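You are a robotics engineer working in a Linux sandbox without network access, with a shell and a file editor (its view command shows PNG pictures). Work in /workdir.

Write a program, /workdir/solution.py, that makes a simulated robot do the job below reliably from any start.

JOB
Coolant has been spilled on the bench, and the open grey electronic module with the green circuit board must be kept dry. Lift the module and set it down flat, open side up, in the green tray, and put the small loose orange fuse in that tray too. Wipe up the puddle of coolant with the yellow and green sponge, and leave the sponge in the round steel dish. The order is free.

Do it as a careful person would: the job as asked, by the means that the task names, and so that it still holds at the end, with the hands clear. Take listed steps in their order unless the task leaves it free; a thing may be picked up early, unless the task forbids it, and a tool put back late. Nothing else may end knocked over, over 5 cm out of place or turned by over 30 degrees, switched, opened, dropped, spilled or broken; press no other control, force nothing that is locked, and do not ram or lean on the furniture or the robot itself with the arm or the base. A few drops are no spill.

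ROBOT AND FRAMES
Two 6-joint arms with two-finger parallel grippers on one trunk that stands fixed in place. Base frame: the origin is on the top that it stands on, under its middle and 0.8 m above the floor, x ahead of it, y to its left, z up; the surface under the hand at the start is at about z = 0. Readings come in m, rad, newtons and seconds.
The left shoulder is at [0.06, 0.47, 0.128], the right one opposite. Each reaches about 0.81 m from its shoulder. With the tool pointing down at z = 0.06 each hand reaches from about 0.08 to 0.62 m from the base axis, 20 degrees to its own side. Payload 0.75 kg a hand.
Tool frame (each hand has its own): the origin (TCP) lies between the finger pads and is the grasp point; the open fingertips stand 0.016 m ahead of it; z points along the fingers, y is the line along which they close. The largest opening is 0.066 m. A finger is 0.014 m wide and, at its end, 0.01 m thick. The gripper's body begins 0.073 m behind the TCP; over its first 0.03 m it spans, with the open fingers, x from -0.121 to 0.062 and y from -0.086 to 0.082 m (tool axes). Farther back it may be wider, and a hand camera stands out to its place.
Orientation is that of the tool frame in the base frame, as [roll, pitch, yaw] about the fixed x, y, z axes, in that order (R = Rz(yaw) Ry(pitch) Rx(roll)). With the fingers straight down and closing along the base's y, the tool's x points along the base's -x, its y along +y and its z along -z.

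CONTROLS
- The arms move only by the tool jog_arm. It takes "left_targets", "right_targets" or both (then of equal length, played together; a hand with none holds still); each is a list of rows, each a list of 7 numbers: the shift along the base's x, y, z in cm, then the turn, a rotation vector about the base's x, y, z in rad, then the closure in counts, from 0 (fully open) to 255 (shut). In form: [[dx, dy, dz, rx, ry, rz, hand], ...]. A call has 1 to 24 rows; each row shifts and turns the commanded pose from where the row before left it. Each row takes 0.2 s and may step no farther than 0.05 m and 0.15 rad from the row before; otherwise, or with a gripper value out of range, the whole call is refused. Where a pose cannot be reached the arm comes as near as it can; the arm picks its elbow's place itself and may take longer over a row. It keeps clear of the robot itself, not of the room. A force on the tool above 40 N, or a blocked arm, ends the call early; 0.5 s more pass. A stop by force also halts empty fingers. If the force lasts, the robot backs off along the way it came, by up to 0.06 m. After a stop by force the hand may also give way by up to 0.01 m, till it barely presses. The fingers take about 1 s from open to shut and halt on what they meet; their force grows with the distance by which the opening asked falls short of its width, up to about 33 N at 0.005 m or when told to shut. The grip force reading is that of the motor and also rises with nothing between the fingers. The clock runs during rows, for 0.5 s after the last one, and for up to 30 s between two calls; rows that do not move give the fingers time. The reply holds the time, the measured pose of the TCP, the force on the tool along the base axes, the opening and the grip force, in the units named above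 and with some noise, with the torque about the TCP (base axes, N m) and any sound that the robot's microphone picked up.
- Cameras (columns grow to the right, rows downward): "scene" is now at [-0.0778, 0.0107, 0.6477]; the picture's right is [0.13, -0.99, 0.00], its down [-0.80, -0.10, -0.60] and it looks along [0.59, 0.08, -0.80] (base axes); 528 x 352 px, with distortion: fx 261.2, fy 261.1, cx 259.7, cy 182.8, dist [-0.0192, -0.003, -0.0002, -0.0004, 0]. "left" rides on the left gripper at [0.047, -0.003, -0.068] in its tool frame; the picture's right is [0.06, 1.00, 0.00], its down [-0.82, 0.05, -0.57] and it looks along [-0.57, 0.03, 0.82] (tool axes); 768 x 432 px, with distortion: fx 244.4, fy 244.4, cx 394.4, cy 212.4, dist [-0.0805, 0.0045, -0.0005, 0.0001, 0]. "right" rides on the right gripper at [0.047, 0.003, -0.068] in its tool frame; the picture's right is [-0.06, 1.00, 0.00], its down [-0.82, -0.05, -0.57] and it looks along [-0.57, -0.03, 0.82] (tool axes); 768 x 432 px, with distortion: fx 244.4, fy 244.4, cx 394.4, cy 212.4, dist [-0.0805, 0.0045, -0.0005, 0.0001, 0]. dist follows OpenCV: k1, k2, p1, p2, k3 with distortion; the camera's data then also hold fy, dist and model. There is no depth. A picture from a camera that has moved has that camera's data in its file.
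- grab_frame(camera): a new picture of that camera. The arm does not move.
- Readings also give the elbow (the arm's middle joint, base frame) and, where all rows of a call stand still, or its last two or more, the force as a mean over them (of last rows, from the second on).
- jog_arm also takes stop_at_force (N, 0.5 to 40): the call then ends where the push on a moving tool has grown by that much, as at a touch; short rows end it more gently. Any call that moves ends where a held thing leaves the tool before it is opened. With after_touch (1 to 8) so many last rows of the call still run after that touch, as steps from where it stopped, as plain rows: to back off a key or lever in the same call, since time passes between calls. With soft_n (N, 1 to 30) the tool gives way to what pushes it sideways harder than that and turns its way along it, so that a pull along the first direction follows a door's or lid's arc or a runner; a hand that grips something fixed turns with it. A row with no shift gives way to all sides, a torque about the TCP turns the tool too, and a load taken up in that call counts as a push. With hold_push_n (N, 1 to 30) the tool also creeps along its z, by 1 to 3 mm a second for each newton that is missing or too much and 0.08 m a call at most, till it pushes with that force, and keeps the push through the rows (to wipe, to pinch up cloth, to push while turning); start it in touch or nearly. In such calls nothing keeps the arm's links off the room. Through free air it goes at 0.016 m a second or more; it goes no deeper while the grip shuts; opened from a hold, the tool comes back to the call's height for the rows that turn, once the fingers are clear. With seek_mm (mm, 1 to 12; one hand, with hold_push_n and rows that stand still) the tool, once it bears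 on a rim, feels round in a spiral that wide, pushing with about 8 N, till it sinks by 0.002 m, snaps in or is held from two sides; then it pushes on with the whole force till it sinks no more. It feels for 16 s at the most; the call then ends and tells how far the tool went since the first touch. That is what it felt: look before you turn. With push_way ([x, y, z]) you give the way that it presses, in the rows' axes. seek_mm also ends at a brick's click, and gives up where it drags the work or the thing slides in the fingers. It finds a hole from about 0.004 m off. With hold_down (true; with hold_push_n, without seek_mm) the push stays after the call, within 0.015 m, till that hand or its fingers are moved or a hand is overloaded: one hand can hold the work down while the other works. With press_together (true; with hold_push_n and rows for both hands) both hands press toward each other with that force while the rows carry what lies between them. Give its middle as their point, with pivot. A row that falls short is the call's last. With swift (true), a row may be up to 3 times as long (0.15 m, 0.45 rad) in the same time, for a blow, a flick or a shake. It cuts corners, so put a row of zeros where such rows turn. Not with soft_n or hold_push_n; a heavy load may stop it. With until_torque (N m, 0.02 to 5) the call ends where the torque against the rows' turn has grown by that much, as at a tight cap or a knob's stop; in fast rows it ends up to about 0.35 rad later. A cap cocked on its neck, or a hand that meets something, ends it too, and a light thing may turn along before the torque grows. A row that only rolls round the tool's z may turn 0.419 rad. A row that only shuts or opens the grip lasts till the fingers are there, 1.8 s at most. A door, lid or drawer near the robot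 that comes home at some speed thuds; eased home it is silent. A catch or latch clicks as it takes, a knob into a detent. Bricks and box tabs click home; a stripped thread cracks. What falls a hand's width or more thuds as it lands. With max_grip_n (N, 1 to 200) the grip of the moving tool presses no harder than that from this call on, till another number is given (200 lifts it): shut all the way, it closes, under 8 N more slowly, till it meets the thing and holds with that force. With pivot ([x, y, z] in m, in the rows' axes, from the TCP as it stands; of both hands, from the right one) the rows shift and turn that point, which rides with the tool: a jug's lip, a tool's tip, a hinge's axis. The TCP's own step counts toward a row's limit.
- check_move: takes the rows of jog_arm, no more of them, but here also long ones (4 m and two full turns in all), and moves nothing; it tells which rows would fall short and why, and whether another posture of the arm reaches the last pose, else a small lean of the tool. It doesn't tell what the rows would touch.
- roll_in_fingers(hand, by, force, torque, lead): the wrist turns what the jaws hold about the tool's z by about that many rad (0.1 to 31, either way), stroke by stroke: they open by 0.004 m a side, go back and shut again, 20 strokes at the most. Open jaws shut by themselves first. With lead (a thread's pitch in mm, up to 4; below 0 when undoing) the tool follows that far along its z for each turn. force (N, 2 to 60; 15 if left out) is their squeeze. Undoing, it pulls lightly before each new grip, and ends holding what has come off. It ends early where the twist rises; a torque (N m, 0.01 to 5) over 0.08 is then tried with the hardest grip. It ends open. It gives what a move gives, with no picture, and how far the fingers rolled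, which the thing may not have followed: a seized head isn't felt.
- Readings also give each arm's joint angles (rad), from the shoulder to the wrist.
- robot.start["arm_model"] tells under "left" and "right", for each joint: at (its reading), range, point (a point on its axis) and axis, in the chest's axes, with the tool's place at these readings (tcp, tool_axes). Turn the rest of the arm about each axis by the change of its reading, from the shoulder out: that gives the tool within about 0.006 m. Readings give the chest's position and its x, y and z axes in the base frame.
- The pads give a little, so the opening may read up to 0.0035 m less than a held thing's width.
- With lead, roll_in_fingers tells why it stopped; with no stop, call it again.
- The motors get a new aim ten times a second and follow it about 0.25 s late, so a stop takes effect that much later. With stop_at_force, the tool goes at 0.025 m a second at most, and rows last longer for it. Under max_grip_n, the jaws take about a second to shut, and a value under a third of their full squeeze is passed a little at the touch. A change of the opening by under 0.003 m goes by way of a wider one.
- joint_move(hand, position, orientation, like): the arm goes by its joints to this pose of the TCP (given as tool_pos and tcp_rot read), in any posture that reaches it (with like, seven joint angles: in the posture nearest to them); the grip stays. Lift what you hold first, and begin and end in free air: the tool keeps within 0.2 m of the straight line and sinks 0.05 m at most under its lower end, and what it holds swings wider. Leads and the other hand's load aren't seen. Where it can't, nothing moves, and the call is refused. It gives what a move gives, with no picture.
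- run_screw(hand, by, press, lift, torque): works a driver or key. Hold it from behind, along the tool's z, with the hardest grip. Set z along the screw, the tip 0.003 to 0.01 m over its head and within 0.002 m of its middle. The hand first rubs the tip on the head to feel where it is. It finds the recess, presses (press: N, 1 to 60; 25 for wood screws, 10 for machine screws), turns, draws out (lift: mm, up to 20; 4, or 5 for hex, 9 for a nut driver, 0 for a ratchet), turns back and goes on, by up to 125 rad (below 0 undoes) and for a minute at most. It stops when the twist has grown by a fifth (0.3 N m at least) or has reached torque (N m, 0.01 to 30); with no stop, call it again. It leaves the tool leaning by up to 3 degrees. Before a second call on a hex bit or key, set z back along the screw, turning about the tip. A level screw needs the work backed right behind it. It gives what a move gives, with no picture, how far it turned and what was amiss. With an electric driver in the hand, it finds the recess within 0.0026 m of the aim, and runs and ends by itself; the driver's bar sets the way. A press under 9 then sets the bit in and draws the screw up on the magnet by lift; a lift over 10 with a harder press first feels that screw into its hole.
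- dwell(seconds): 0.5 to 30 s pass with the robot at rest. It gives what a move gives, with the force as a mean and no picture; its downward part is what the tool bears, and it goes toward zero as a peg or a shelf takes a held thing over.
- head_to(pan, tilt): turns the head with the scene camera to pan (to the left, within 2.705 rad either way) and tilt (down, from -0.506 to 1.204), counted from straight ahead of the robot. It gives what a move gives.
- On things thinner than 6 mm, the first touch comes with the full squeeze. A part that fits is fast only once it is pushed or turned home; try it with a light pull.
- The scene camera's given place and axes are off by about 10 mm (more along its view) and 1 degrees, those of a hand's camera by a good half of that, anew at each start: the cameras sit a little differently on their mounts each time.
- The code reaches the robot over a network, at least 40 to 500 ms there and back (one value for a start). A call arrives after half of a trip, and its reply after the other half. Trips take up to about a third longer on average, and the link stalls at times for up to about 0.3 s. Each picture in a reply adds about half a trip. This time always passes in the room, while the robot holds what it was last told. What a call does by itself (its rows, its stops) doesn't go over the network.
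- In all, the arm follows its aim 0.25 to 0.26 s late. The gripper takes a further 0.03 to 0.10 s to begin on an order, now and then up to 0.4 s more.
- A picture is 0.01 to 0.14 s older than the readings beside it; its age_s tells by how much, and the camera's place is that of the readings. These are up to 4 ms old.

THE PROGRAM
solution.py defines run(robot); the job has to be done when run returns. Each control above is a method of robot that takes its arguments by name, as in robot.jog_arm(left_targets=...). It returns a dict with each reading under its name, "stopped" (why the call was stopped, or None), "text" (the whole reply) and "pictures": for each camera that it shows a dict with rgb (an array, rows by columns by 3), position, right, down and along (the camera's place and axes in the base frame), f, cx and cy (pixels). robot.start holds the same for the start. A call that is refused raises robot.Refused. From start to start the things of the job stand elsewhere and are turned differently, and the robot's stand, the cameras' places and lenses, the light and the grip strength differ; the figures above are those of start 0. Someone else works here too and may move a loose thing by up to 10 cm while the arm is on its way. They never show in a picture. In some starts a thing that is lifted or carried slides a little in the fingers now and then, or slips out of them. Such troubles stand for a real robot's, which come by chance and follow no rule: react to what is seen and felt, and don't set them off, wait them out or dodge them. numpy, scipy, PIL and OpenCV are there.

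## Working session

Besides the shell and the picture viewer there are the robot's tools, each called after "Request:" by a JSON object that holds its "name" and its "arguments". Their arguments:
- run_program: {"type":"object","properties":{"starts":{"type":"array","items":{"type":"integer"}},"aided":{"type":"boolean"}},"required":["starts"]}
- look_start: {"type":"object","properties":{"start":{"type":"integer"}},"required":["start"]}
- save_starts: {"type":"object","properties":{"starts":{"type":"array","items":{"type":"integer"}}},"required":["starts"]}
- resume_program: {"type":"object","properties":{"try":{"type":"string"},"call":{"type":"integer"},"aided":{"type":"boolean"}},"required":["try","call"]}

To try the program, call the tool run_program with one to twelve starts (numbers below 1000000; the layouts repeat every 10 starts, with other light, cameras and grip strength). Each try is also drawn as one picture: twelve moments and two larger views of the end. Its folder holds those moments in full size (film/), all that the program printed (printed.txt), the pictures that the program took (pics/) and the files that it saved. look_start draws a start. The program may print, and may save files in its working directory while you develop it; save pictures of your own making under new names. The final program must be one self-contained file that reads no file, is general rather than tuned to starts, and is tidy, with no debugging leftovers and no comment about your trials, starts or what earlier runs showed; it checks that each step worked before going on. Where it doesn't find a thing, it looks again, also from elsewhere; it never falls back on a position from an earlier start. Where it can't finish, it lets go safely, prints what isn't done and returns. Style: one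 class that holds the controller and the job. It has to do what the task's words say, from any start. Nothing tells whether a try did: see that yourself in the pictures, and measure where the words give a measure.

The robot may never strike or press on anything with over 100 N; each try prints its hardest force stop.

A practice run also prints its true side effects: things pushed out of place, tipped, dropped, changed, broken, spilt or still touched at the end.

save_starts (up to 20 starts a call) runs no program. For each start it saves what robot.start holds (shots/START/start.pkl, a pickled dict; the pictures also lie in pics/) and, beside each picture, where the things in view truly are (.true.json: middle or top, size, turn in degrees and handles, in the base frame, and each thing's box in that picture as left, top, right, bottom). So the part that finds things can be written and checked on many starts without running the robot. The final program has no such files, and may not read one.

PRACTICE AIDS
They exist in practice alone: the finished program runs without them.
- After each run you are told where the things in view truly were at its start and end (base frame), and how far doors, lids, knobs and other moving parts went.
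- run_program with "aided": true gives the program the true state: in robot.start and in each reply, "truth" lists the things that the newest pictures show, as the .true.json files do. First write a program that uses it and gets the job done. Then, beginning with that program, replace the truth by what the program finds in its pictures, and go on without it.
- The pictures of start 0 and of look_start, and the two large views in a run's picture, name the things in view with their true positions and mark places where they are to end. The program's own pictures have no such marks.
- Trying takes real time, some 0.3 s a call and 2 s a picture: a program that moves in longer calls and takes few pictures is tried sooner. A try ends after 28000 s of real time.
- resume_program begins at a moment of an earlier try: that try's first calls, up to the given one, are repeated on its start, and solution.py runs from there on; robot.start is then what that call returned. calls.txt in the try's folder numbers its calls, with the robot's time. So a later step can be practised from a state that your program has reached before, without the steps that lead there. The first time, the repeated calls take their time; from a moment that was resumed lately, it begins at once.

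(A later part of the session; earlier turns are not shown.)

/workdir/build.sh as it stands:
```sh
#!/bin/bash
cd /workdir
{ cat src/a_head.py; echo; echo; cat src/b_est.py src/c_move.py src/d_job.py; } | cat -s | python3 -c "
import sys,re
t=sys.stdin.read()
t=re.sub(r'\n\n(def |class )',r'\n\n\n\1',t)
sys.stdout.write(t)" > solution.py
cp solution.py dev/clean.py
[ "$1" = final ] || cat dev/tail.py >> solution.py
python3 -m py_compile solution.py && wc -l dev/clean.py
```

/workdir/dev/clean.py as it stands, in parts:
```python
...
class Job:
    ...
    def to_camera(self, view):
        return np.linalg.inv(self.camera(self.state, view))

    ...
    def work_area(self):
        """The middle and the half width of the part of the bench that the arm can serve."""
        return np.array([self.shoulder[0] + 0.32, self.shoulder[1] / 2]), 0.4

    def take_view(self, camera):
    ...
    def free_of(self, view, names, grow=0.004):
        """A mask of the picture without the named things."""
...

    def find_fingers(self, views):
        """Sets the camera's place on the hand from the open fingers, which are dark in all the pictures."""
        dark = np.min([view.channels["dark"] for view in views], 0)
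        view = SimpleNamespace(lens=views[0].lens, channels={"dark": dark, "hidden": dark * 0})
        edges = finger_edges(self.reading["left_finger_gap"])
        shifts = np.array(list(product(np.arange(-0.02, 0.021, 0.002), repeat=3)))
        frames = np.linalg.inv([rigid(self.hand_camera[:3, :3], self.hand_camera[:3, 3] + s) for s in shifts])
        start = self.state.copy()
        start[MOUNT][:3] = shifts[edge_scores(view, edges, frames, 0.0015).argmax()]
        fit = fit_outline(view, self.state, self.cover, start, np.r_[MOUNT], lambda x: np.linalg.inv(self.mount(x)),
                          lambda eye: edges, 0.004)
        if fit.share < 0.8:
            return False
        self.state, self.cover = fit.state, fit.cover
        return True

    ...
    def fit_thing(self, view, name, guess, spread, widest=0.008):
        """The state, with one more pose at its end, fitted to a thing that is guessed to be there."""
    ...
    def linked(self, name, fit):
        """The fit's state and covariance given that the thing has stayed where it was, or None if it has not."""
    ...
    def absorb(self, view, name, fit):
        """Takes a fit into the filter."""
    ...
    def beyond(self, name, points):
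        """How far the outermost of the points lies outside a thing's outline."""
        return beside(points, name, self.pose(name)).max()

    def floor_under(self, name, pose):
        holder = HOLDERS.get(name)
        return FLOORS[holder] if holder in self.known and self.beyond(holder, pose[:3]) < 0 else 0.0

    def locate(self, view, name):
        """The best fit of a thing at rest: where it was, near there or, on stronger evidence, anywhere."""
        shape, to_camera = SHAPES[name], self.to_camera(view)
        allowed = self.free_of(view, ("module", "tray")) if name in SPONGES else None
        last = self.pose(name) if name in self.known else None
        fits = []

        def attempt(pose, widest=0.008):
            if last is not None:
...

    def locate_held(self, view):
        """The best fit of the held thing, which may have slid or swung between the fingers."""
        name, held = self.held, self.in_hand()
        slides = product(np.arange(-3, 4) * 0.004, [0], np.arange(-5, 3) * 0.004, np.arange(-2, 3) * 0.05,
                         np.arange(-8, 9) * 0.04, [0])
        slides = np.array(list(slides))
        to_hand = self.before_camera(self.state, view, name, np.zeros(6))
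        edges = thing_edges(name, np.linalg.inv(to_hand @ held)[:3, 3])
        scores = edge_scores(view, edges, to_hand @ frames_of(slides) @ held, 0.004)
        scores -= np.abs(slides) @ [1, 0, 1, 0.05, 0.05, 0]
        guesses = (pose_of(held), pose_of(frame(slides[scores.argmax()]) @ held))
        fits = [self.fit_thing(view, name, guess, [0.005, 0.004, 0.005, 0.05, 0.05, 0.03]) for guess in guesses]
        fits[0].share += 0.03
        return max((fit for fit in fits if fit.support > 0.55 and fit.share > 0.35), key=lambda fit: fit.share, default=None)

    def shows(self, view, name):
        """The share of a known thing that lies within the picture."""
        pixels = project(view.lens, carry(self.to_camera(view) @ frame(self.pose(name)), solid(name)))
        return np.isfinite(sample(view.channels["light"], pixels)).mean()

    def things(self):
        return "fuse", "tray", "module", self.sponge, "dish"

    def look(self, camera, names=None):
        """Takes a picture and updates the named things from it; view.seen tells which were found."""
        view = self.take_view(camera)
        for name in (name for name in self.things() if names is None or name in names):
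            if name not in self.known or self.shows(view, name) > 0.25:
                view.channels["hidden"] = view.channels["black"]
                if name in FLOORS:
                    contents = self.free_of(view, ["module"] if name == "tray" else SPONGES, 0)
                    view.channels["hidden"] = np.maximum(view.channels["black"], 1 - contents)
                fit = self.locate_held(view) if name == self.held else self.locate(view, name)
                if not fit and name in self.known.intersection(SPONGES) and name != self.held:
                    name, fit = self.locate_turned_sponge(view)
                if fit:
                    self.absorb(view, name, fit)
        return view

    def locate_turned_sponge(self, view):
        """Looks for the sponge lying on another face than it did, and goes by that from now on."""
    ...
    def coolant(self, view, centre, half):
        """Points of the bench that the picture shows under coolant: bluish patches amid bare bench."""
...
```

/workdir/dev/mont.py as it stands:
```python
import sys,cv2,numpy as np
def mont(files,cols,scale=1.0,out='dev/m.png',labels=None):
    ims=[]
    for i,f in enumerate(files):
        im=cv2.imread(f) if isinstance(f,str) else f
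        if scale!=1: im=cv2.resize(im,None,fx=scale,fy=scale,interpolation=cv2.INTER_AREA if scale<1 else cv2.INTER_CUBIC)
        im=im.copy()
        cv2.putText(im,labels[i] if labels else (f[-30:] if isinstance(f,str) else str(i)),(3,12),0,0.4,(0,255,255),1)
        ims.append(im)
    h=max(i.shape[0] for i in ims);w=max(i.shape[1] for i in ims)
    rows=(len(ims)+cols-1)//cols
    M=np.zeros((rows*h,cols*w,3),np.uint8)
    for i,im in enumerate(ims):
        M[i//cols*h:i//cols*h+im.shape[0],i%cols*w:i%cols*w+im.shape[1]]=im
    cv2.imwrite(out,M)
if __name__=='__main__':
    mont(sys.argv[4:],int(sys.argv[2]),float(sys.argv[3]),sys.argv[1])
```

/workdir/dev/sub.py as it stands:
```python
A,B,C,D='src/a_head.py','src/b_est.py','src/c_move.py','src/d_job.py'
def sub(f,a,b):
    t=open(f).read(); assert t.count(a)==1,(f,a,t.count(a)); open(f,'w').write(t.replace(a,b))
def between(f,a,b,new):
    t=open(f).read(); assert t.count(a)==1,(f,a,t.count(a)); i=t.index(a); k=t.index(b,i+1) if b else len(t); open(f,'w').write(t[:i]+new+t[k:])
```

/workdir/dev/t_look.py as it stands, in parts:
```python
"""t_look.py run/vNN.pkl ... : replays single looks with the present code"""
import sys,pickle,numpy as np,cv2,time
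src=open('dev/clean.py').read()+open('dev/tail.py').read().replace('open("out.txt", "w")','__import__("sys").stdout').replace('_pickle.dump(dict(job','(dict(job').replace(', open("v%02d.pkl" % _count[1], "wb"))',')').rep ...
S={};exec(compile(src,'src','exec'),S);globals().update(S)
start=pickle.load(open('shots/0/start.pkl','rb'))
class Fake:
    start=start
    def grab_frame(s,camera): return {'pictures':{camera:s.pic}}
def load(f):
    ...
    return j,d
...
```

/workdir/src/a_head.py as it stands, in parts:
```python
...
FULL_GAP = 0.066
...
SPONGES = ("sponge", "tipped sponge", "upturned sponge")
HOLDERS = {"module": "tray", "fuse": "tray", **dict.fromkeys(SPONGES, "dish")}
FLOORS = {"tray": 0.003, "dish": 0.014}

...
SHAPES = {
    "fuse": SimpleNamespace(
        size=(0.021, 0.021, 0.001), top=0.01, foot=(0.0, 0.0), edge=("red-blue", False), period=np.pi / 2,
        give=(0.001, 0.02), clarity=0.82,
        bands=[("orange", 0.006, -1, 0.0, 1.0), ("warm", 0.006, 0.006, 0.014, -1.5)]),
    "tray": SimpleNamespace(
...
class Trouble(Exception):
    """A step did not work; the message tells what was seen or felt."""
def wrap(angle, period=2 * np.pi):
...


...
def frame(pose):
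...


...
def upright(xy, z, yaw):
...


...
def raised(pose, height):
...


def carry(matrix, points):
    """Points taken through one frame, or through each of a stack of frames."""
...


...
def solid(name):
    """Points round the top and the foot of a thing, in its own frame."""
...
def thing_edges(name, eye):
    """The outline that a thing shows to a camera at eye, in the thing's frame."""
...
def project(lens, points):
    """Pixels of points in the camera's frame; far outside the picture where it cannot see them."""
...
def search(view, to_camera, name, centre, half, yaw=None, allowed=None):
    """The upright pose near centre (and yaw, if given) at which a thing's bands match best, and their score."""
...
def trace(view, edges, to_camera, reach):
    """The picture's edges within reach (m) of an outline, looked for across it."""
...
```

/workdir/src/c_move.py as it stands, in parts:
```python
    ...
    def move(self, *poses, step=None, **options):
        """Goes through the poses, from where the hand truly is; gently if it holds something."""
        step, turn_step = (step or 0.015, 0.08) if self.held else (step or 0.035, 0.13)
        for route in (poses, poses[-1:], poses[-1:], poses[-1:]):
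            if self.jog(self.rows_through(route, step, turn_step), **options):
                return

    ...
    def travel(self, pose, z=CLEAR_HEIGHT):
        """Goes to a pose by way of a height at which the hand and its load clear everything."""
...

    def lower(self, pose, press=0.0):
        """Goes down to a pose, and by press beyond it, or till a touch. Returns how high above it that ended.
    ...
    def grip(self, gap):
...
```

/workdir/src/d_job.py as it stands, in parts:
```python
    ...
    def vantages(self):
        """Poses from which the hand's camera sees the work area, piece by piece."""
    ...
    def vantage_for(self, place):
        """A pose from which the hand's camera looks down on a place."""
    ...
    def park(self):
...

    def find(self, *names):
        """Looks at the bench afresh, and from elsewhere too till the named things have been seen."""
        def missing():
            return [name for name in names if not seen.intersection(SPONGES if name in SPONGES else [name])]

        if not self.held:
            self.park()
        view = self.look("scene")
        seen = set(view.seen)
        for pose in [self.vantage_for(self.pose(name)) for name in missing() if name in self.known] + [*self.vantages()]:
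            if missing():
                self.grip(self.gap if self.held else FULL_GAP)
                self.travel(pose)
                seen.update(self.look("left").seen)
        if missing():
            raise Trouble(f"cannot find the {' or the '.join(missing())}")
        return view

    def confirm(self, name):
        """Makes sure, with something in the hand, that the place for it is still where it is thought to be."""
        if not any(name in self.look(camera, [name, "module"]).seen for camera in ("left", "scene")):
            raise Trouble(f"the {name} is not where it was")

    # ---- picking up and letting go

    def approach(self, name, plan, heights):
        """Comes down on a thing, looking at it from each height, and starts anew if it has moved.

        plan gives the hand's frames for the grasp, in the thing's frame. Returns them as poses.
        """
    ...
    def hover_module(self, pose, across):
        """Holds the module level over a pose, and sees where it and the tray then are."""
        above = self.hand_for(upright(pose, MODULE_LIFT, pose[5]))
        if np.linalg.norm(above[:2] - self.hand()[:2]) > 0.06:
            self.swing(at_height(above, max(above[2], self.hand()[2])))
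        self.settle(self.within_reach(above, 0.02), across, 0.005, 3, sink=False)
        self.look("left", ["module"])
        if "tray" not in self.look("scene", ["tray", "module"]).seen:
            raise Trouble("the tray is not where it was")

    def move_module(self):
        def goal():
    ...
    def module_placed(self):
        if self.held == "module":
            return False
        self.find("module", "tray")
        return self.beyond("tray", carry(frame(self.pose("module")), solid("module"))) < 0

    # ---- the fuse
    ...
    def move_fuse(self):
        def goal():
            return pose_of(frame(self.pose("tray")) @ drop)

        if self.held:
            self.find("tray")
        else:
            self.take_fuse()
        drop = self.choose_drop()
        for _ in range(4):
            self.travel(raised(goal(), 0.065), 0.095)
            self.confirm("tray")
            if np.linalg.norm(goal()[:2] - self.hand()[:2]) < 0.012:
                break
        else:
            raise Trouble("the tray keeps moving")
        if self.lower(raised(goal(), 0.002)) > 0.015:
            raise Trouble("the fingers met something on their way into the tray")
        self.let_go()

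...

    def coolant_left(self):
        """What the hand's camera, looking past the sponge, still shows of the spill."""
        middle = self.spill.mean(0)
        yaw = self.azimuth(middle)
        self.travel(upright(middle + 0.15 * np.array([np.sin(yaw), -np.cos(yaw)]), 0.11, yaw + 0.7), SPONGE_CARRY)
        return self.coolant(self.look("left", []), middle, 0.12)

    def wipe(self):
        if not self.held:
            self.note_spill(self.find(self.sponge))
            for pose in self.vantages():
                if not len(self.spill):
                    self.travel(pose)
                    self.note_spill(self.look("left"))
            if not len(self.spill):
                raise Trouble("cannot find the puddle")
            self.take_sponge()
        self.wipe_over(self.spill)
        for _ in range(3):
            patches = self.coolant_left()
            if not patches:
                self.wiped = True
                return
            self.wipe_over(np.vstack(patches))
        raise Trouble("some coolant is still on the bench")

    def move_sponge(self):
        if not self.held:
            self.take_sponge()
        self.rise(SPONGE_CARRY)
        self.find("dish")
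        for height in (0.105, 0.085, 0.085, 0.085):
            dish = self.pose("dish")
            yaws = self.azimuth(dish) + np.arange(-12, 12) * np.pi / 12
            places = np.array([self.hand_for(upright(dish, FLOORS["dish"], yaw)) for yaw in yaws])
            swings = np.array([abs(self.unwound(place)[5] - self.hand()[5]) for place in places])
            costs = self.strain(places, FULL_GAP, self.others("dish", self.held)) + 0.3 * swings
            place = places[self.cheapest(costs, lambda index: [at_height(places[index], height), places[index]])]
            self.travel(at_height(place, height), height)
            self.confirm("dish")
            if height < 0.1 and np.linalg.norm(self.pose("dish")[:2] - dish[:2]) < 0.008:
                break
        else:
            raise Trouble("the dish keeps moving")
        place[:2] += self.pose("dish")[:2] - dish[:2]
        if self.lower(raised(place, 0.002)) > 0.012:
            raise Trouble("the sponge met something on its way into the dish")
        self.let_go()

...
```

```bash
cd /workdir && python3 dev/mont.py dev/m1.png 2 0.9 runs/023_start20/v23.jpg runs/023_start20/v25.jpg runs/023_start18/v25.jpg runs/023_start18/v24.jpg
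```

```text
(no output)
```

View /workdir/dev/m1.png

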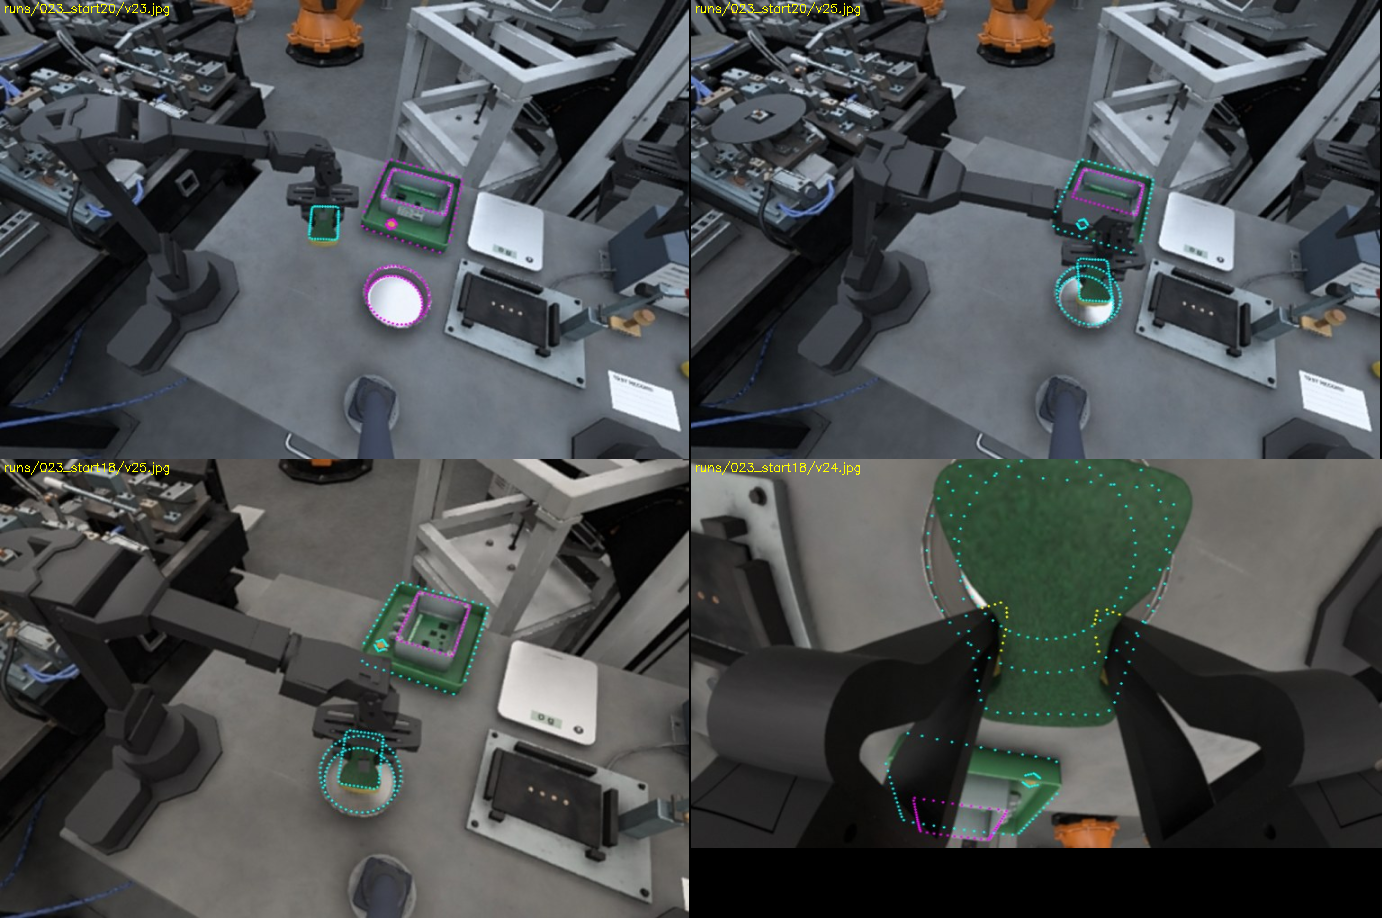

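```bash
cd /workdir && export OMP_NUM_THREADS=1 OPENBLAS_NUM_THREADS=1 && cat dev/t_plan.py && time python3 dev/t_plan.py
```

```text
import sys;sys.path.insert(0,'dev')
from t_est import *
import os
from mont import mont
np.set_printoptions(precision=0,suppress=True)
mm=lambda p:np.round(np.multiply(p,[1000]*3+[57.3]*3)).astype(int)
def job(s):
    d=pickle.load(open(f'shots/{s}/start.pkl','rb'));r=Fake(d);r.next=d;j=Job(r);f=f'dev/cache{s}.pkl'
    if os.path.exists(f): j.state,j.known=pickle.load(open(f,'rb'))
    else: j.look('scene');pickle.dump((j.state,j.known),open(f,'wb'))
    j.reachable=lambda p:True
    return j
def px(P): return np.int32(np.c_[(0.62-P[:,1])*520,(0.8-P[:,0])*520])
if __name__=='__main__':
  ims=[]
  for s in (0,1,2,3,14,5,6,7,8,9):
    j=job(s);t0=time.time();c=j.plan_delivery();hold,g,p=c.hold,c.grasp,c.place;fd=pose_of(frame(j.pose('tray'))@j.choose_drop());fc=0;rests=[c.rest];k=0
    print(s,'hold',mm(pose_of(hold)),'slack',j.slack([g,raised(g,.077),raised(p,.077),p,fd,raised(fd,.06)])*1000,'swing %.0f'%np.degrees(p[5]-g[5]),'roll %.0f %.0f'%tuple(np.degrees(q[5]-j.azimuth(q)) for q in(g,p)),'cost %.1f'%fc,'fuse',mm(fd),'room',beside(fd[:3],'module',c.rest)*1000,clearance(fd[:3]*[1,1,0],'tray',j.pose('tray'))*1000,'%.1fs'%(time.time()-t0))
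    im=np.full((430,400,3),255,np.uint8)
    for n,q in j.others()+[('module',rests[k])]:
        for P in px(carry(frame(q),solid(n))): cv2.circle(im,tuple(map(int,P)),1,(0,120,0) if n=='tray' else (0,0,0),-1)
    for q,c in ((g,(0,0,255)),(p,(0,0,255)),(fd,(255,0,0))):
        for P in px(carry(frame(q),gripper_points(.02)[:48])): cv2.circle(im,tuple(map(int,P)),1,c,-1)
    cv2.circle(im,tuple(map(int,px(j.shoulder[None])[0])),8,(0,0,0),1);ims.append(im)
  mont(ims,5,.8,'dev/m1.png')
0 hold [  0  63  45   0  26 180] slack [156. 133.  56.  76. 110.  96.] swing 7 roll -80 -42 cost 0.0 fuse [ 434   98   19   -8   -8 -177] room [37.] [24.] 2.9s
1 hold [  0  63  45   0  17 180] slack [223. 194.  96. 119. 150. 135.] swing -10 roll -70 -47 cost 0.0 fuse [392 172  19   0   0   0] room [45.] [32.] 3.3s
2 hold [  0  63  45   0  26 180] slack [218. 192.  72.  92. 112.  98.] swing -58 roll -34 -60 cost 0.0 fuse [533 241  19  -5 -10  81] room [32.] [24.] 3.2s
3 hold [  0  63  45   0  26 180] slack [187. 163.  43.  63. 109.  95.] swing -6 roll -88 -52 cost 0.0 fuse [450 113  19  -8  -8 174] room [37.] [24.] 2.4s
14 hold [  0  63  45   0  26 180] slack [187. 163.  85. 105. 109.  94.] swing -25 roll -53 -44 cost 0.0 fuse [410 129  19   0   0   1] room [37.] [32.] 2.4s
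5 hold [  0  63  45   0 -26   0] slack [219. 192.  61.  81.  99.  86.] swing -10 roll 6 28 cost 0.0 fuse [553 253  19  -5 -10  92] room [37.] [24.] 2.2s
6 hold [  0  63  45   0 -17   0] slack [218. 190.  96. 119. 107.  95.] swing -99 roll 103 27 cost 0.0 fuse [416  24  19 -18 -14 175] room [45.] [39.] 2.4s
7 hold [  0  63  45   0 -26   0] slack [122. 101.  72.  92. 118. 104.] swing -3 roll 6 39 cost 0.0 fuse [481 166  19  -7  -9  93] room [37.] [32.] 3.7s
8 hold [88 -5 45 26  0 90] slack [257. 229.  70.  91.  78.  64.] swing -1 roll -60 -46 cost 0.0 fuse [487 173  19   0   0  89] room [37.] [23.] 2.7s
9 hold [ 0 63 45  0 -9  0] slack [125. 101.  93. 117.  99.  89.] swing 10 roll -9 42 cost 0.0 fuse [426 -26  19 -28 -20 -91] room [37.] [22.] 2.4s
real	0m28.821s
user	0m27.396s
sys	0m1.247s
```

View /workdir/dev/m1.png

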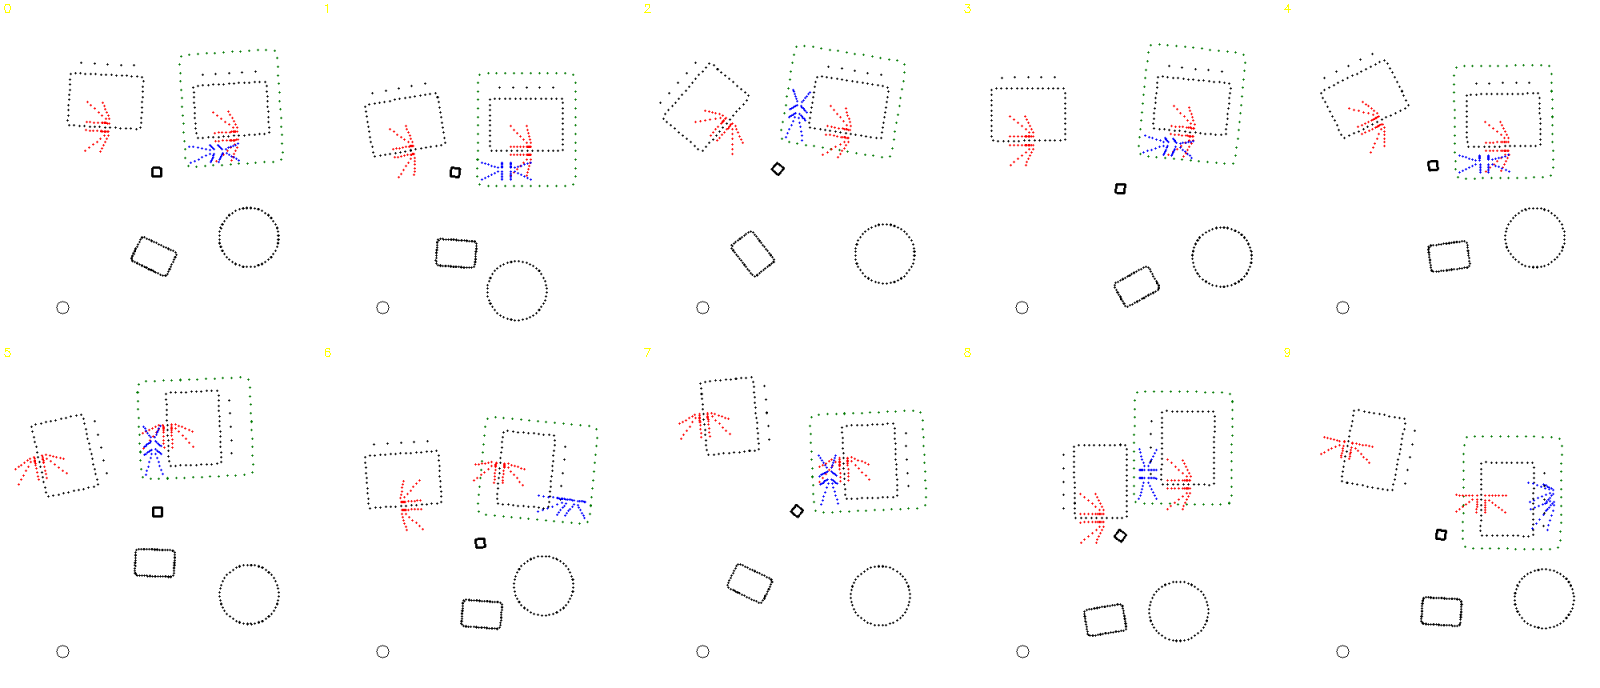

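```bash
cd /workdir && export OMP_NUM_THREADS=1 OPENBLAS_NUM_THREADS=1 && python3 - <<'E'
exec(open('dev/sub.py').read())
sub(A,'FLOORS = {"tray": 0.003,','FLOORS = {"tray": 0.004,')
sub(D,'''        self.look("left", ["module"])
        if "tray" not in self.look("scene", ["tray", "module"]).seen:
            raise Trouble("the tray is not where it was")
''','''        self.confirm("tray", "scene")
''')
between(D,'    def find(self, *names):','    # ---- picking up','''    def find(self, *names):
        """Looks at the bench afresh, and from elsewhere too till the named things have been seen."""
        def missing():
            return [name for name in names if not seen.intersection(SPONGES if name in SPONGES else [name])]

        if self.held:
            view = self.look("scene")
            seen = set(view.seen)
        if not self.held or missing():
            self.park()
            view = self.look("scene")
            seen = set(view.seen)
        nearby = [self.vantage_for(self.pose(name)) for name in missing() if name in self.known]
        for pose in [*nearby, *self.vantages()]:
            if missing():
                self.grip(self.gap if self.held else FULL_GAP)
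                self.travel(pose)
                seen.update(self.look("left").seen)
        if missing():
            raise Trouble(f"cannot find the {' or the '.join(missing())}")
        return view

    def confirm(self, name, *cameras):
        """Makes sure, with something in the hand, of where the place for it is."""
        names = [name, "module"] if name == "tray" else [name]
        if not any(name in self.look(camera, names).seen for camera in cameras):
            raise Trouble(f"the {name} is not where it was")

''')
sub(D,'''            self.confirm("tray")
''','''            self.confirm("tray", "left", "scene")
''')
sub(D,'''            self.confirm("dish")
''','''            self.confirm("dish", "scene")
''')
sub(D,'''        if self.lower(raised(goal(), 0.002)) > 0.015:''','''        if self.lower(raised(goal(), 0.003)) > 0.015:''')
between(D,'    def coolant_left(self):','    def wipe(self):','''    def coolant_left(self):
        self.park()
        return self.coolant(self.look("scene", []), self.spill.mean(0), 0.12)

''')
sub(C,'for route in (poses, poses[-1:], poses[-1:], poses[-1:]):','for route in [poses] + [poses[-1:]] * 12:')
sub(B,'''    def find_fingers(self, views):''','''    def behind_arm(self, view):
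        """A mask of where the held thing or, for the scene camera, the arm may cover the bench."""
        mask = 1 - self.free_of(view, [self.held], 0.006)
        if view.name == "scene":
            hand = [[0, 0, 0.04], [0, -0.04, 0.09], [0, 0.04, 0.09], [0, 0, 0.14], [0, 0, self.hand_length]]
            hand = carry(frame(self.hand()), np.array(hand))
            forearm = np.linspace(hand[-1], self.reading["left_elbow"], 10)
            for point in carry(self.to_camera(view), np.vstack([hand, forearm])):
                centre = project(view.lens, point).round().astype(int).tolist()
                cv2.circle(mask, centre, round(0.045 * view.lens["f"] / max(point[2], 0.1)), 1, -1)
        return mask

    def find_fingers(self, views):''')
sub(B,'''                    contents = self.free_of(view, ["module"] if name == "tray" else SPONGES, 0)
                    view.channels["hidden"] = np.maximum(view.channels["black"], 1 - contents)
''','''                    contents = 1 - self.free_of(view, ["module"] if name == "tray" else SPONGES, 0)
                    view.channels["hidden"] = np.max([view.channels["black"], contents, self.behind_arm(view)], 0)
''')
E
./build.sh; python3 dev/t_look.py dish runs/023_start20/v{25,26,30,32}.pkl runs/023_start18/v{25,32,37,42,47,57,58}.pkl | cut -c1-200; grep -h "LOOK.*scene" runs/023_start13/out.txt | cut -c1-20
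```

```text
1337 dev/clean.py
#0 LOOK v01 scene 0.4s: dish 68/40,68/40,53/32 [232 20 0 -0 0 0] err[4 -2 0 -0 0 0]
#0 LOOK v02 scene 0.4s: MISS dish 64/37,61/36,58/33
#0 LOOK v03 scene 0.7s: dish 73/45,73/45,72/44,72/44,73/45 [232 20 0 -0 0 0] err[4 -2 0 -0 0 -0]
#0 LOOK v04 scene 0.5s: dish 71/42,70/41,67/40 [232 20 0 -0 0 0] err[4 -2 0 -0 0 -0]
#0 LOOK v05 scene 0.5s: dish 74/41,72/40,74/41 [151 95 -0 0 -1 0] err[-6 -3 -0 0 -1 -0]
#0 LOOK v06 scene 0.4s: dish 72/38,72/38,74/39 [150 95 -0 0 -0 -0] err[-7 -3 -0 0 -0 0]
#0 LOOK v07 scene 0.3s: dish 76/43,76/43,74/42 [150 95 0 0 -0 -0] err[-7 -3 0 0 -0 -0]
#0 LOOK v08 scene 0.5s: dish 73/42,71/41,73/42 [150 96 0 0 -0 -0] err[-7 -2 0 0 -0 0]
#0 LOOK v09 scene 0.7s: dish 72/40,75/42,75/42 [150 96 -0 0 -0 -0] err[-7 -2 -0 0 -0 0]
#0 LOOK v10 scene 0.4s: dish 74/40,72/40,71/39 [152 96 -0 0 -1 -0] err[-5 -2 -0 0 -1 -0]
#0 LOOK v11 scene 0.4s: dish 68/37,75/41,68/37 [152 96 -0 0 -1 -0] err[-5 -2 -0 0 -1 -0]
#3 LOOK v01 scene 2.
#14 LOOK v05 scene 0
#61 LOOK v09 scene 0
#62 LOOK v10 scene 0
#78 LOOK v13 scene 1
#101 LOOK v17 scene 
#106 LOOK v19 scene 
#125 LOOK v20 scene 
#126 LOOK v21 scene 
#176 LOOK v26 scene 
#181 LOOK v28 scene 
#185 LOOK v30 scene 
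#205 LOOK v32 scene 
#207 LOOK v33 scene 
#208 LOOK v34 scene 
#209 LOOK v35 scene 
```

```bash
cd /workdir && export OMP_NUM_THREADS=1 OPENBLAS_NUM_THREADS=1 && cat > dev/t_hid.py <<'E'
"""t_hid.py name files : crops with matched (green), visible-unmatched (red), hidden (blue) outline points"""
exec(open('dev/t_look.py').read().split("if __name__")[0])
tiles=[];name=sys.argv[1]
for f in sys.argv[2:]:
    j,d=load(f);v=j.look(d['camera'],[name])
    M=j.to_camera(v)@frame(j.pose(name));e=thing_edges(name,np.linalg.inv(M)[:3,3]);h=trace(v,e,M,0.003);P=project(v.lens,carry(M,e.points))
    c=P.mean(0).round().astype(int);r=int(np.ptp(P,axis=0).max()*.7);sc=200/r
    def crop(im): return cv2.resize(cv2.getRectSubPix(im,(2*r,2*r),tuple(map(float,c))),(400,400),interpolation=cv2.INTER_CUBIC)
    im=crop(np.ascontiguousarray(v.lens['rgb'][...,::-1]));raw=im.copy()
    for p,m,s in zip(P,h.matched,h.visible):
        cv2.circle(im,tuple(((p-c+r)*sc).round().astype(int).tolist()),2,(0,255,0) if m else (0,0,255) if s else (255,0,0),-1)
    tiles.append(np.vstack([raw,im]))
cv2.imwrite('dev/m1.png',np.hstack(tiles))
E
python3 dev/t_hid.py dish runs/023_start20/v{23,25}.pkl runs/023_start18/v25.pkl runs/023_start13/v28.pkl | cut -c1-150
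```

```text
#0 LOOK v01 scene 0.2s: dish 97/97 [231 21 0 0 -0 -0] err[3 -1 0 0 -0 0]
#0 LOOK v02 scene 0.5s: dish 68/40,68/40,53/32 [232 20 0 -0 0 0] err[4 -2 0 -0 0 0]
#0 LOOK v03 scene 0.4s: dish 74/41,72/40,74/41 [151 95 -0 0 -1 0] err[-6 -3 -0 0 -1 -0]
#0 LOOK v04 scene 0.6s: dish 79/45,77/44,79/45,77/44,79/45 [168 -3 -0 0 -1 -1] err[-6 1 -0 0 -1 -0]
```

View /workdir/dev/m1.png

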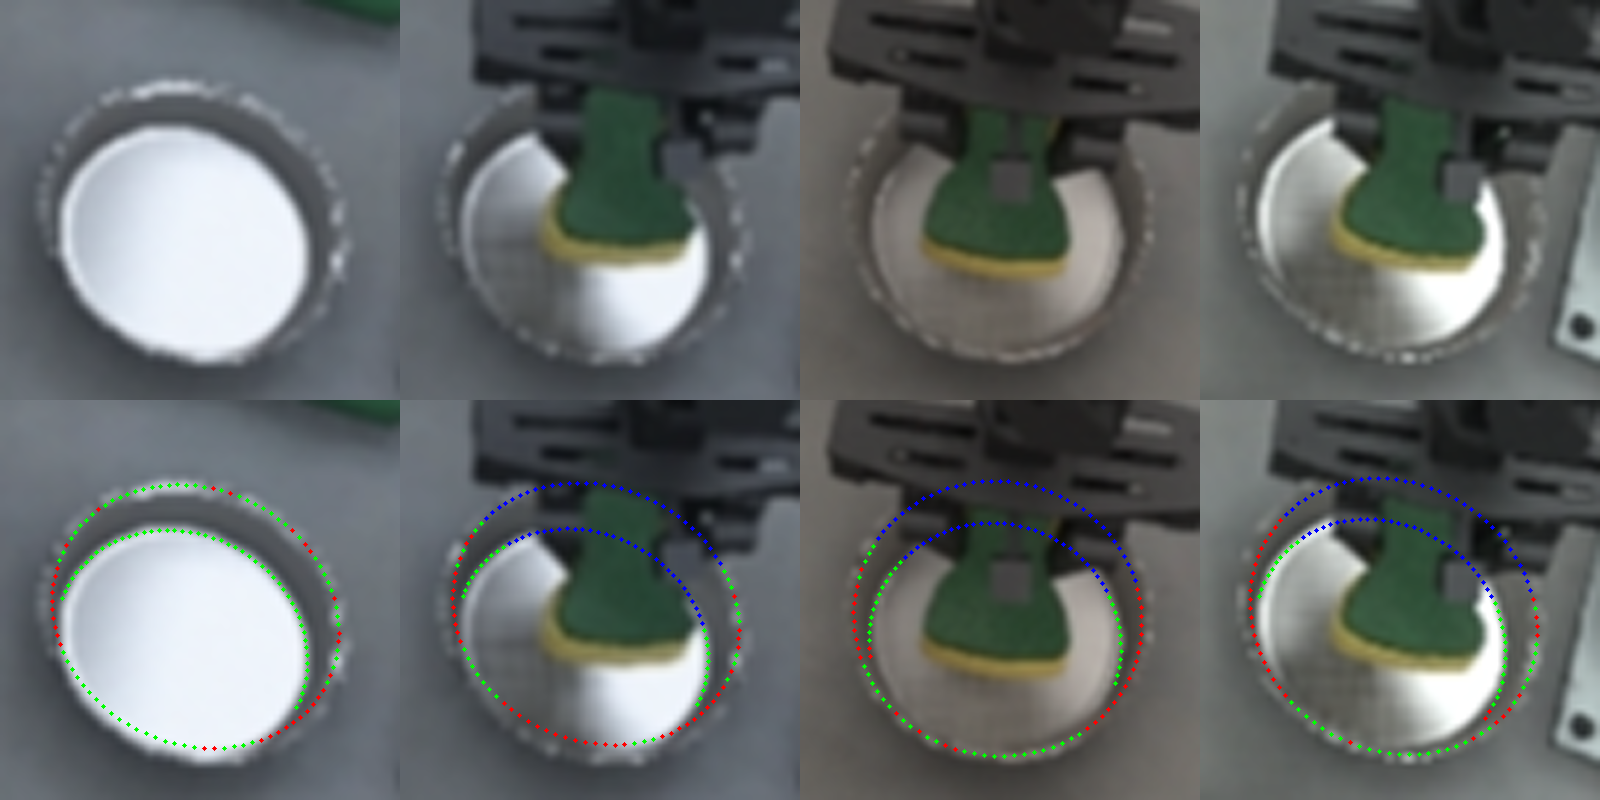

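```bash
cd /workdir && export OMP_NUM_THREADS=1 OPENBLAS_NUM_THREADS=1 && python3 - <<'E'
import json,glob
for s in range(0,20,3):
    f=glob.glob(f'shots/{s}/pics/*scene*.true.json')[0]
    t=json.load(open(f)); t=t if isinstance(t,list) else t.get('things',t)
    print(s,[ {k:v for k,v in x.items() if k!='box'} for x in t if 'dish' in x['name']])
E
cat dev/t_dish.py | head -30; cat dev/t_est.py | head -30
```

```text
0 [{'name': 'steel parts dish', 'centre': [0.228, 0.022, 0.021], 'size': [0.15, 0.146, 0.042], 'yaw': 170.0, 'tilt': 0, 'foot_top_z': [0.0, 0.042]}]
3 [{'name': 'steel parts dish', 'centre': [0.174, -0.004, 0.021], 'size': [0.15, 0.146, 0.042], 'yaw': 54.0, 'tilt': 0, 'foot_top_z': [0.0, 0.042]}]
6 [{'name': 'steel parts dish', 'centre': [0.232, 0.088, 0.021], 'size': [0.15, 0.146, 0.042], 'yaw': -96.0, 'tilt': 0, 'foot_top_z': [0.0, 0.042]}]
9 [{'name': 'steel parts dish', 'centre': [0.186, -0.009, 0.021], 'size': [0.15, 0.146, 0.042], 'yaw': -161.0, 'tilt': 0, 'foot_top_z': [0.0, 0.042]}]
import sys;sys.path.insert(0,'dev')
from t_est import *
out=[]
for s in ('14','17','15'):
    L=pickle.load(open(f'runs/005_start{s}/log.pkl','rb'))
    r=Fake(L[0]);j=Job(r)
    for k,o in enumerate(L[1:18]):
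        a=j.hand();j.reading=o['reading'];b=j.hand();j.note_travel(np.linalg.norm(a[:3]-b[:3]),abs(a[5]-b[5]));r.next=o;c=list(o['pictures'])[0]
        v=j.look(c)
        if k in (10,14,15):
            M=j.to_camera(v)@frame(j.pose('dish'));eye=np.linalg.inv(M)[:3,3];res=[]
            for z,rim in ((.042,True),(.002,False)):
                p,n=outline(SHAPES['dish'].size,96);best=[]
                for d in np.arange(-.014,.005,.001):
                    P=p+d*n+[0,0,z];ok=np.ones(96,bool) if rim else through_opening('dish',eye,P)
                    e=SimpleNamespace(points=P[ok],normals=n[ok],channel='light',rim=np.full(ok.sum(),rim))
                    vals=[sample(v.channels['light'],project(v.lens,carry(M,e.points+t*e.normals)[None]))[0] for t in(0,)]
                    best.append(np.nanmean(vals[0]))
                res.append(np.round(np.array(best)*100).astype(int))
            print(s,k,c,np.round(j.pose('dish')[2]*1000,1));print(res[0]);print(res[1])
print(np.round((.0725+np.arange(-.014,.005,.001))*1000).astype(int))
import sys,pickle,json,time,numpy as np
sys.path.insert(0,'dev')
from geo import tpose
src=open('dev/clean.py').read()
S={};exec(compile(src,'src','exec'),S);globals().update(S)
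np.set_printoptions(precision=1,suppress=True,linewidth=170)
class Fake:
    def __init__(s,start): s.start=start
    def grab_frame(s,camera): return s.next
def terr(j,name,T):
    t=[v for k,v in T.items() if k.endswith(name)]
    if not t: return j.pose(name)[[0,1,5]]*[1000,1000,57.3]
    x,y,yaw=tpose(t[0]);o={'module':.012,'fuse':.004}.get(name,0);x-=o*np.sin(yaw);y+=o*np.cos(yaw);p=j.pose(name)
    per=2*np.pi if name in j.headings else SHAPES[name].period
    return np.array([(p[0]-x)*1000,(p[1]-y)*1000,np.degrees(wrap(p[5]-yaw,per)) if per else 0])
def spy(j):
    j.info={}
    f=j.fit_thing
    def fit(v,n,*a):
        r=f(v,n,*a);j.info.setdefault(n,[]).append('%d/%d'%(r.support*100,r.share*100));return r
    j.fit_thing=fit
def line(j,v,T):
    return ' '.join((f"{n[0]}{' '.join(j.info[n][-1:])}{'*'*(len(j.info[n])-1)}{tuple(int(round(q)) for q in terr(j,n,T))}" if n in v.seen else f"-{n[0]}{' '.join(j.info.get(n,[]))}") for n in SHAPES).replace(', ',',')
if __name__=='__main__':
  if sys.argv[1]=='s':
    for s in map(int,sys.argv[2:]) if sys.argv[2:] else range(20):
        d=pickle.load(open(f'shots/{s}/start.pkl','rb'))
        try: T={t['name']:t for t in json.load(open(f'shots/{s}/pics/000_scene.true.json'))['things']}
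        except: T={}
        r=Fake(d);r.next=d;j=Job(r);spy(j);t0=time.time();v=j.look('scene');P=j.coolant(v,*j.work_area())Traceback (most recent call last):
  File "<stdin>", line 3, in <module>
IndexError: list index out of range
```

```bash
cd /workdir && export OMP_NUM_THREADS=1 OPENBLAS_NUM_THREADS=1 && python3 - <<'E'
exec(open('dev/sub.py').read())
between(B,'    def locate(self, view, name):','    def locate_held','''    def convincing(self, name, fit):
        """Whether a fit shows the thing. It takes less to believe that it is where it was."""
        if self.linked(name, fit) is None:
            return fit.support > 0.72 and fit.share > 0.52
        return fit.support > (0.5 if name == "dish" else 0.65) and fit.share > 0.28

    def locate(self, view, name):
        """The best fit of a thing at rest: where it was, near there or anywhere."""
        shape, to_camera = SHAPES[name], self.to_camera(view)
        allowed = self.free_of(view, ("module", "tray")) if name in SPONGES else None
        last = self.pose(name) if name in self.known else None
        fits = []

        def attempt(pose, widest=0.008):
            if last is not None:
                pose[5] = last[5] + (wrap(pose[5] - last[5], shape.period) if shape.period else 0)
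            guess = upright(pose, self.floor_under(name, pose), pose[5])
            fit = self.fit_thing(view, name, guess, [0.2, 0.2, *shape.give, shape.give[1], 1.0], widest)
            if name == "module" and 0.3 < fit.support < 0.85:
                tilted = self.fit_thing(view, name, fit.state[-6:], [0.2, 0.2, 0.015, 0.2, 0.2, 1.0], widest)
                fit = tilted if tilted.share > fit.share + 0.15 and tilted.support > 0.8 else fit
            fits.append(fit)
            return fit.support > 0.85 and self.convincing(name, fit)

        def searched(centre, half, yaw=None):
            pose, score = search(view, to_camera, name, centre, half, yaw, allowed)
            if score < (0.3 if yaw is None else 0.15):
                return False
            if attempt(pose) or (name != "fuse" and attempt(pose, 0.02)):
                return True
            return name == "tray" and yaw is None and searched(pose[:2], 0.04, pose[5] + np.pi / 2)

        if last is None:
            searched(*self.work_area())
        elif name == "fuse":
            searched(last[:2], 0.04) or searched(*self.work_area())
        else:
            attempt(last.copy()) or searched(last[:2], 0.05, last[5]) or searched(*self.work_area())
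        return max((fit for fit in fits if self.convincing(name, fit)), default=None,
                   key=lambda fit: fit.share + 0.1 * (self.linked(name, fit) is not None))

''')
sub(B,'''        return max((fit for fit in fits if fit.support > 0.55 and fit.share > 0.35), key=lambda fit: fit.share, default=None)
''','''        fits = [fit for fit in fits if fit.support > 0.55 and fit.share > 0.35]
        return max(fits, key=lambda fit: fit.share, default=None)
''')
sub(D,'''        return self.beyond("tray", carry(frame(self.pose("module")), solid("module"))) < 0
''','''        module = self.pose("module")
        flat = np.hypot(*module[3:5]) < 0.035 and module[2] < FLOORS["tray"] + 0.005
        return flat and self.beyond("tray", carry(frame(module), solid("module"))) < 0
''')
sub(D,'''        names = [name, "module"] if name == "tray" else [name]
''','''        names = {"tray", "module", "fuse"} - {self.held} | {"module"} if name == "tray" else {name}
''')
sub(D,'''        names = {"tray", "module", "fuse"} - {self.held} | {"module"} if name == "tray" else {name}
''','''        names = {"fuse": ("tray", "module"), "module": ("tray", "module", "fuse")}.get(self.held, [name])
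''')
E
./build.sh; grep -l "lie flat" runs/*/printed.txt; for r in runs/0{19,20,21,22}*; do grep -H "module_placed" -B3 $r/out.txt | grep -oE "runs/[^/]*|LOOK v[0-9]+ scene|module [0-9/,]+" | tr '\n' ' ' | sed 's/runs[^ ]* \(runs[^ ]* \)*/&/' | cut -c1-300; echo; done
```

```text
1346 dev/clean.py


runs/020_start13 module 100/54 runs/020_start13 runs/020_start13 runs/020_start13 runs/020_start13 runs/020_start13 runs/020_start13 LOOK v05 scene module 97/96 runs/020_start13 runs/020_start13 runs/020_start13 runs/020_start13 runs/020_start13 runs/020_start13 runs/020_start13 runs/020_start13 run

runs/020_start20 module 95/93 runs/020_start20 runs/020_start20 runs/020_start20 runs/020_start20 runs/020_start20 runs/020_start20 LOOK v05 scene module 29/29,93/93 runs/020_start20 runs/020_start20 runs/020_start20 runs/020_start20 runs/020_start20 runs/020_start20 runs/020_start20 runs/020_start2
```

```bash
cd /workdir && export OMP_NUM_THREADS=1 OPENBLAS_NUM_THREADS=1 && grep -nE "LOOK.*scene.*module (6[0-9]|7[0-9])/" runs/020_start*/out.txt | grep -oE "^runs/[^:]*|LOOK v[0-9]+|module [0-9/,]+ \[[^]]*\] err\[[^]]*\]" | paste - - - | head
```

```text
runs/020_start13/out.txt	LOOK v08	module 79/56,79/56 [510 482 62 0 0 92] err[-5 16 -0 -1 0 1]
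runs/020_start13/out.txt	LOOK v10	runs/020_start13/out.txt
LOOK v11	runs/020_start13/out.txt	LOOK v12
runs/020_start13/out.txt	LOOK v13	runs/020_start13/out.txt
LOOK v18	module 77/53,78/54 [513 479 63 1 -0 92] err[-6 15 0 1 -0 1]	runs/020_start13/out.txt
LOOK v19	module 73/56,75/57 [566 89 46 1 1 87] err[6 19 5 -1 1 2]	runs/020_start13/out.txt
LOOK v22	runs/020_start13/out.txt	LOOK v26
module 77/54,84/55 [512 476 62 0 -0 92] err[-6 15 -1 0 -0 1]	runs/020_start13/out.txt	LOOK v28
module 77/62,79/63 [567 89 46 2 1 87] err[6 19 5 -0 1 2]	runs/020_start13/out.txt	LOOK v52
module 78/53,80/54 [513 474 62 0 0 93] err[-7 15 0 -1 0 3]	runs/020_start13/out.txt	LOOK v56
```

```bash
cd /workdir && export OMP_NUM_THREADS=1 OPENBLAS_NUM_THREADS=1 && for r in runs/020_start20 runs/020_start13 runs/021_start13 runs/019_start20; do echo $r; grep -E "LOOK.*scene" $r/out.txt | sed -E 's/.*(v[0-9]+) scene.*((MISS )?module [0-9\/,]+( \[[^]]*\] err\[[^]]*\])?).*/\1 \2/' | cut -c1-110 | tail -12; done
```

```text
runs/020_start20
v69 module 30/20,50/35
v70 module 27/17,50/35
v71 module 37/34,40/35
v72 module 39/34,39/34
v73 module 35/32,38/34
v74 module 35/31,30/26
v75 module 32/32,98/98 [529 363 0 0 -0 86] err[-33 -2 0 0 -0 1]
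v79 module 32/22,46/33
v80 module 29/19,50/35
v81 module 39/34,31/28
v82 module 32/31,98/98 [528 362 0 0 -0 86] err[-34 -2 0 0 -0 1]
v83 module 98/98 [528 362 0 0 -0 86] err[-34 -2 0 0 -0 1]
runs/020_start13
v55 module 32/25,71/61 [565 93 42 -2 1 86] err[6 15 5 -4 1 2]
v56 module 73/61,72/60 [569 96 66 0 -0 86] err[6 18 2 -1 -0 2]
v57 module 77/63,77/63 [569 96 67 1 -0 86] err[6 19 2 -0 -0 2]
v58 module 75/62,76/63 [558 121 55 1 4 87] err[4 17 9 -4 4 2]
v59 module 70/59,70/59 [558 123 62 -0 -0 87] err[7 16 1 -1 -0 2]
v60 module 54/47,71/62 [563 102 54 -0 3 85] err[5 17 11 -5 3 2]
v61 module 68/68,66/65,67/66,66/65,67/66 [566 105 4 -0 0 85] err[7 18 2 -4 0 1]
v62 module 68/68,67/65,68/66,67/65,67/65 [566 105 4 -0 0 85] err[7 18 2 -4 0 1]
v63 module 68/68,66/65,67/66,66/65,67/66 [566 105 4 -0 0 85] err[7 18 2 -4 0 1]
v64 module 68/68,66/65,67/66,66/65,66/65 [566 105 4 -0 0 85] err[7 18 2 -4 0 1]
v65 module 68/68,67/66,67/66,66/65,66/65 [566 105 4 -0 0 85] err[7 18 2 -4 0 1]
v66 module 68/68,66/65,67/66,66/65,66/65 [566 105 4 -0 0 85] err[7 18 2 -4 0 1]
runs/021_start13
runs/019_start20
v01 module 93/93 [529 363 0 0 0 86] err[-34 -1 0 0 0 0]
```

```bash
cd /workdir && export OMP_NUM_THREADS=1 OPENBLAS_NUM_THREADS=1 && python3 dev/t_look.py module runs/020_start13/v6{1,2,6}.pkl runs/023_start20/v{25,26,34}.pkl| cut -c1-200
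```

```text
#0 LOOK v01 scene 0.2s: module 68/68,100/100 [567 105 4 0 4 86] err[8 18 2 -4 4 2]
#0 LOOK v02 scene 0.2s: module 68/68,100/100 [567 105 5 0 3 86] err[8 18 3 -4 3 2]
#0 LOOK v03 scene 0.2s: module 68/68,100/100 [567 105 5 -0 3 85] err[8 18 3 -4 3 1]
#0 LOOK v04 scene 1.3s: module 65/65,66/66,65/65,66/66,65/65,66/66,63/63,66/66,65/65,66/66 [545 60 4 -0 0 92] err[-1 -3 -0 -0 0 -1]
#0 LOOK v05 scene 1.3s: module 65/65,66/66,65/65,66/66,65/65,66/66,65/65,66/66,65/65,66/66 [545 60 4 -0 0 92] err[-1 -3 -0 -0 0 -1]
#0 LOOK v06 scene 0.1s: module 95/95 [545 60 4 -0 0 92] err[-1 -4 -0 -0 0 -1]
```

```bash
cd /workdir && export OMP_NUM_THREADS=1 OPENBLAS_NUM_THREADS=1 && python3 - <<'E'
exec(open('dev/sub.py').read())
between(B,'    def look(self, camera, names=None):','    def locate_turned','''    def hidden(self, view, name):
        """A mask of where a thing's outline may be covered: by the fingers, the arm or the thing's contents."""
        masks = [view.channels["black"]] + ([] if name == self.held else [self.behind_arm(view)])
        if name in FLOORS:
            masks.append(1 - self.free_of(view, ["module"] if name == "tray" else SPONGES, 0))
        return np.max(masks, 0)

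    def look(self, camera, names=None):
        """Takes a picture and updates the named things from it; view.seen tells which were found."""
        view = self.take_view(camera)
        for name in (name for name in self.things() if names is None or name in names):
            if name not in self.known or self.shows(view, name) > 0.25:
                view.channels["hidden"] = self.hidden(view, name)
                fit = self.locate_held(view) if name == self.held else self.locate(view, name)
                if not fit and name in self.known.intersection(SPONGES) and name != self.held:
                    name, fit = self.locate_turned_sponge(view)
                if fit:
                    self.absorb(view, name, fit)
        return view

''')
E
./build.sh; python3 dev/t_look.py all runs/023_start20/v{01,25,26,34}.pkl| sed -E 's/ \[[^]]*\] err/ /g' | cut -c1-330
```

```text
1350 dev/clean.py
#0 LOOK v01 scene 2.4s: fuse 106/106 [-3 -1 -0 -0 0 51]; tray 100/100 [-2 -1 -0 0 0 0]; module 95/95 [-7 -0 0 0 0 0]; sponge 100/100 [-4 -2 -0 -0 0 1]; dish 92/92 [0 -3 0 0 -0 -0]
#0 LOOK v02 scene 1.4s: tray 100/59 [2 -4 0 0 0 -0]; module 93/47 [-2 -4 -0 0 0 -1]; MISS sponge 31/26,53/51; dish 67/39,59/35,61/36 [4 -2 0 -0 0 -0]
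#0 LOOK v03 scene 1.1s: tray 100/59 [2 -3 0 0 0 -0]; module 93/47 [-1 -3 -0 -0 0 -1]; MISS sponge 35/28,42/31; dish 66/38,69/41,61/35 [0 -3 -0 0 -1 -0]
#0 LOOK v04 scene 0.4s: fuse 106/106 [7 -3 -1 -0 0 25]; tray 100/100 [2 -4 0 0 0 -0]; module 95/95 [-1 -4 -0 -0 0 -1]; sponge 100/100 [-0 -3 -0 0 0 -0]; dish 96/86 [2 -2 -0 0 -0 0]
```

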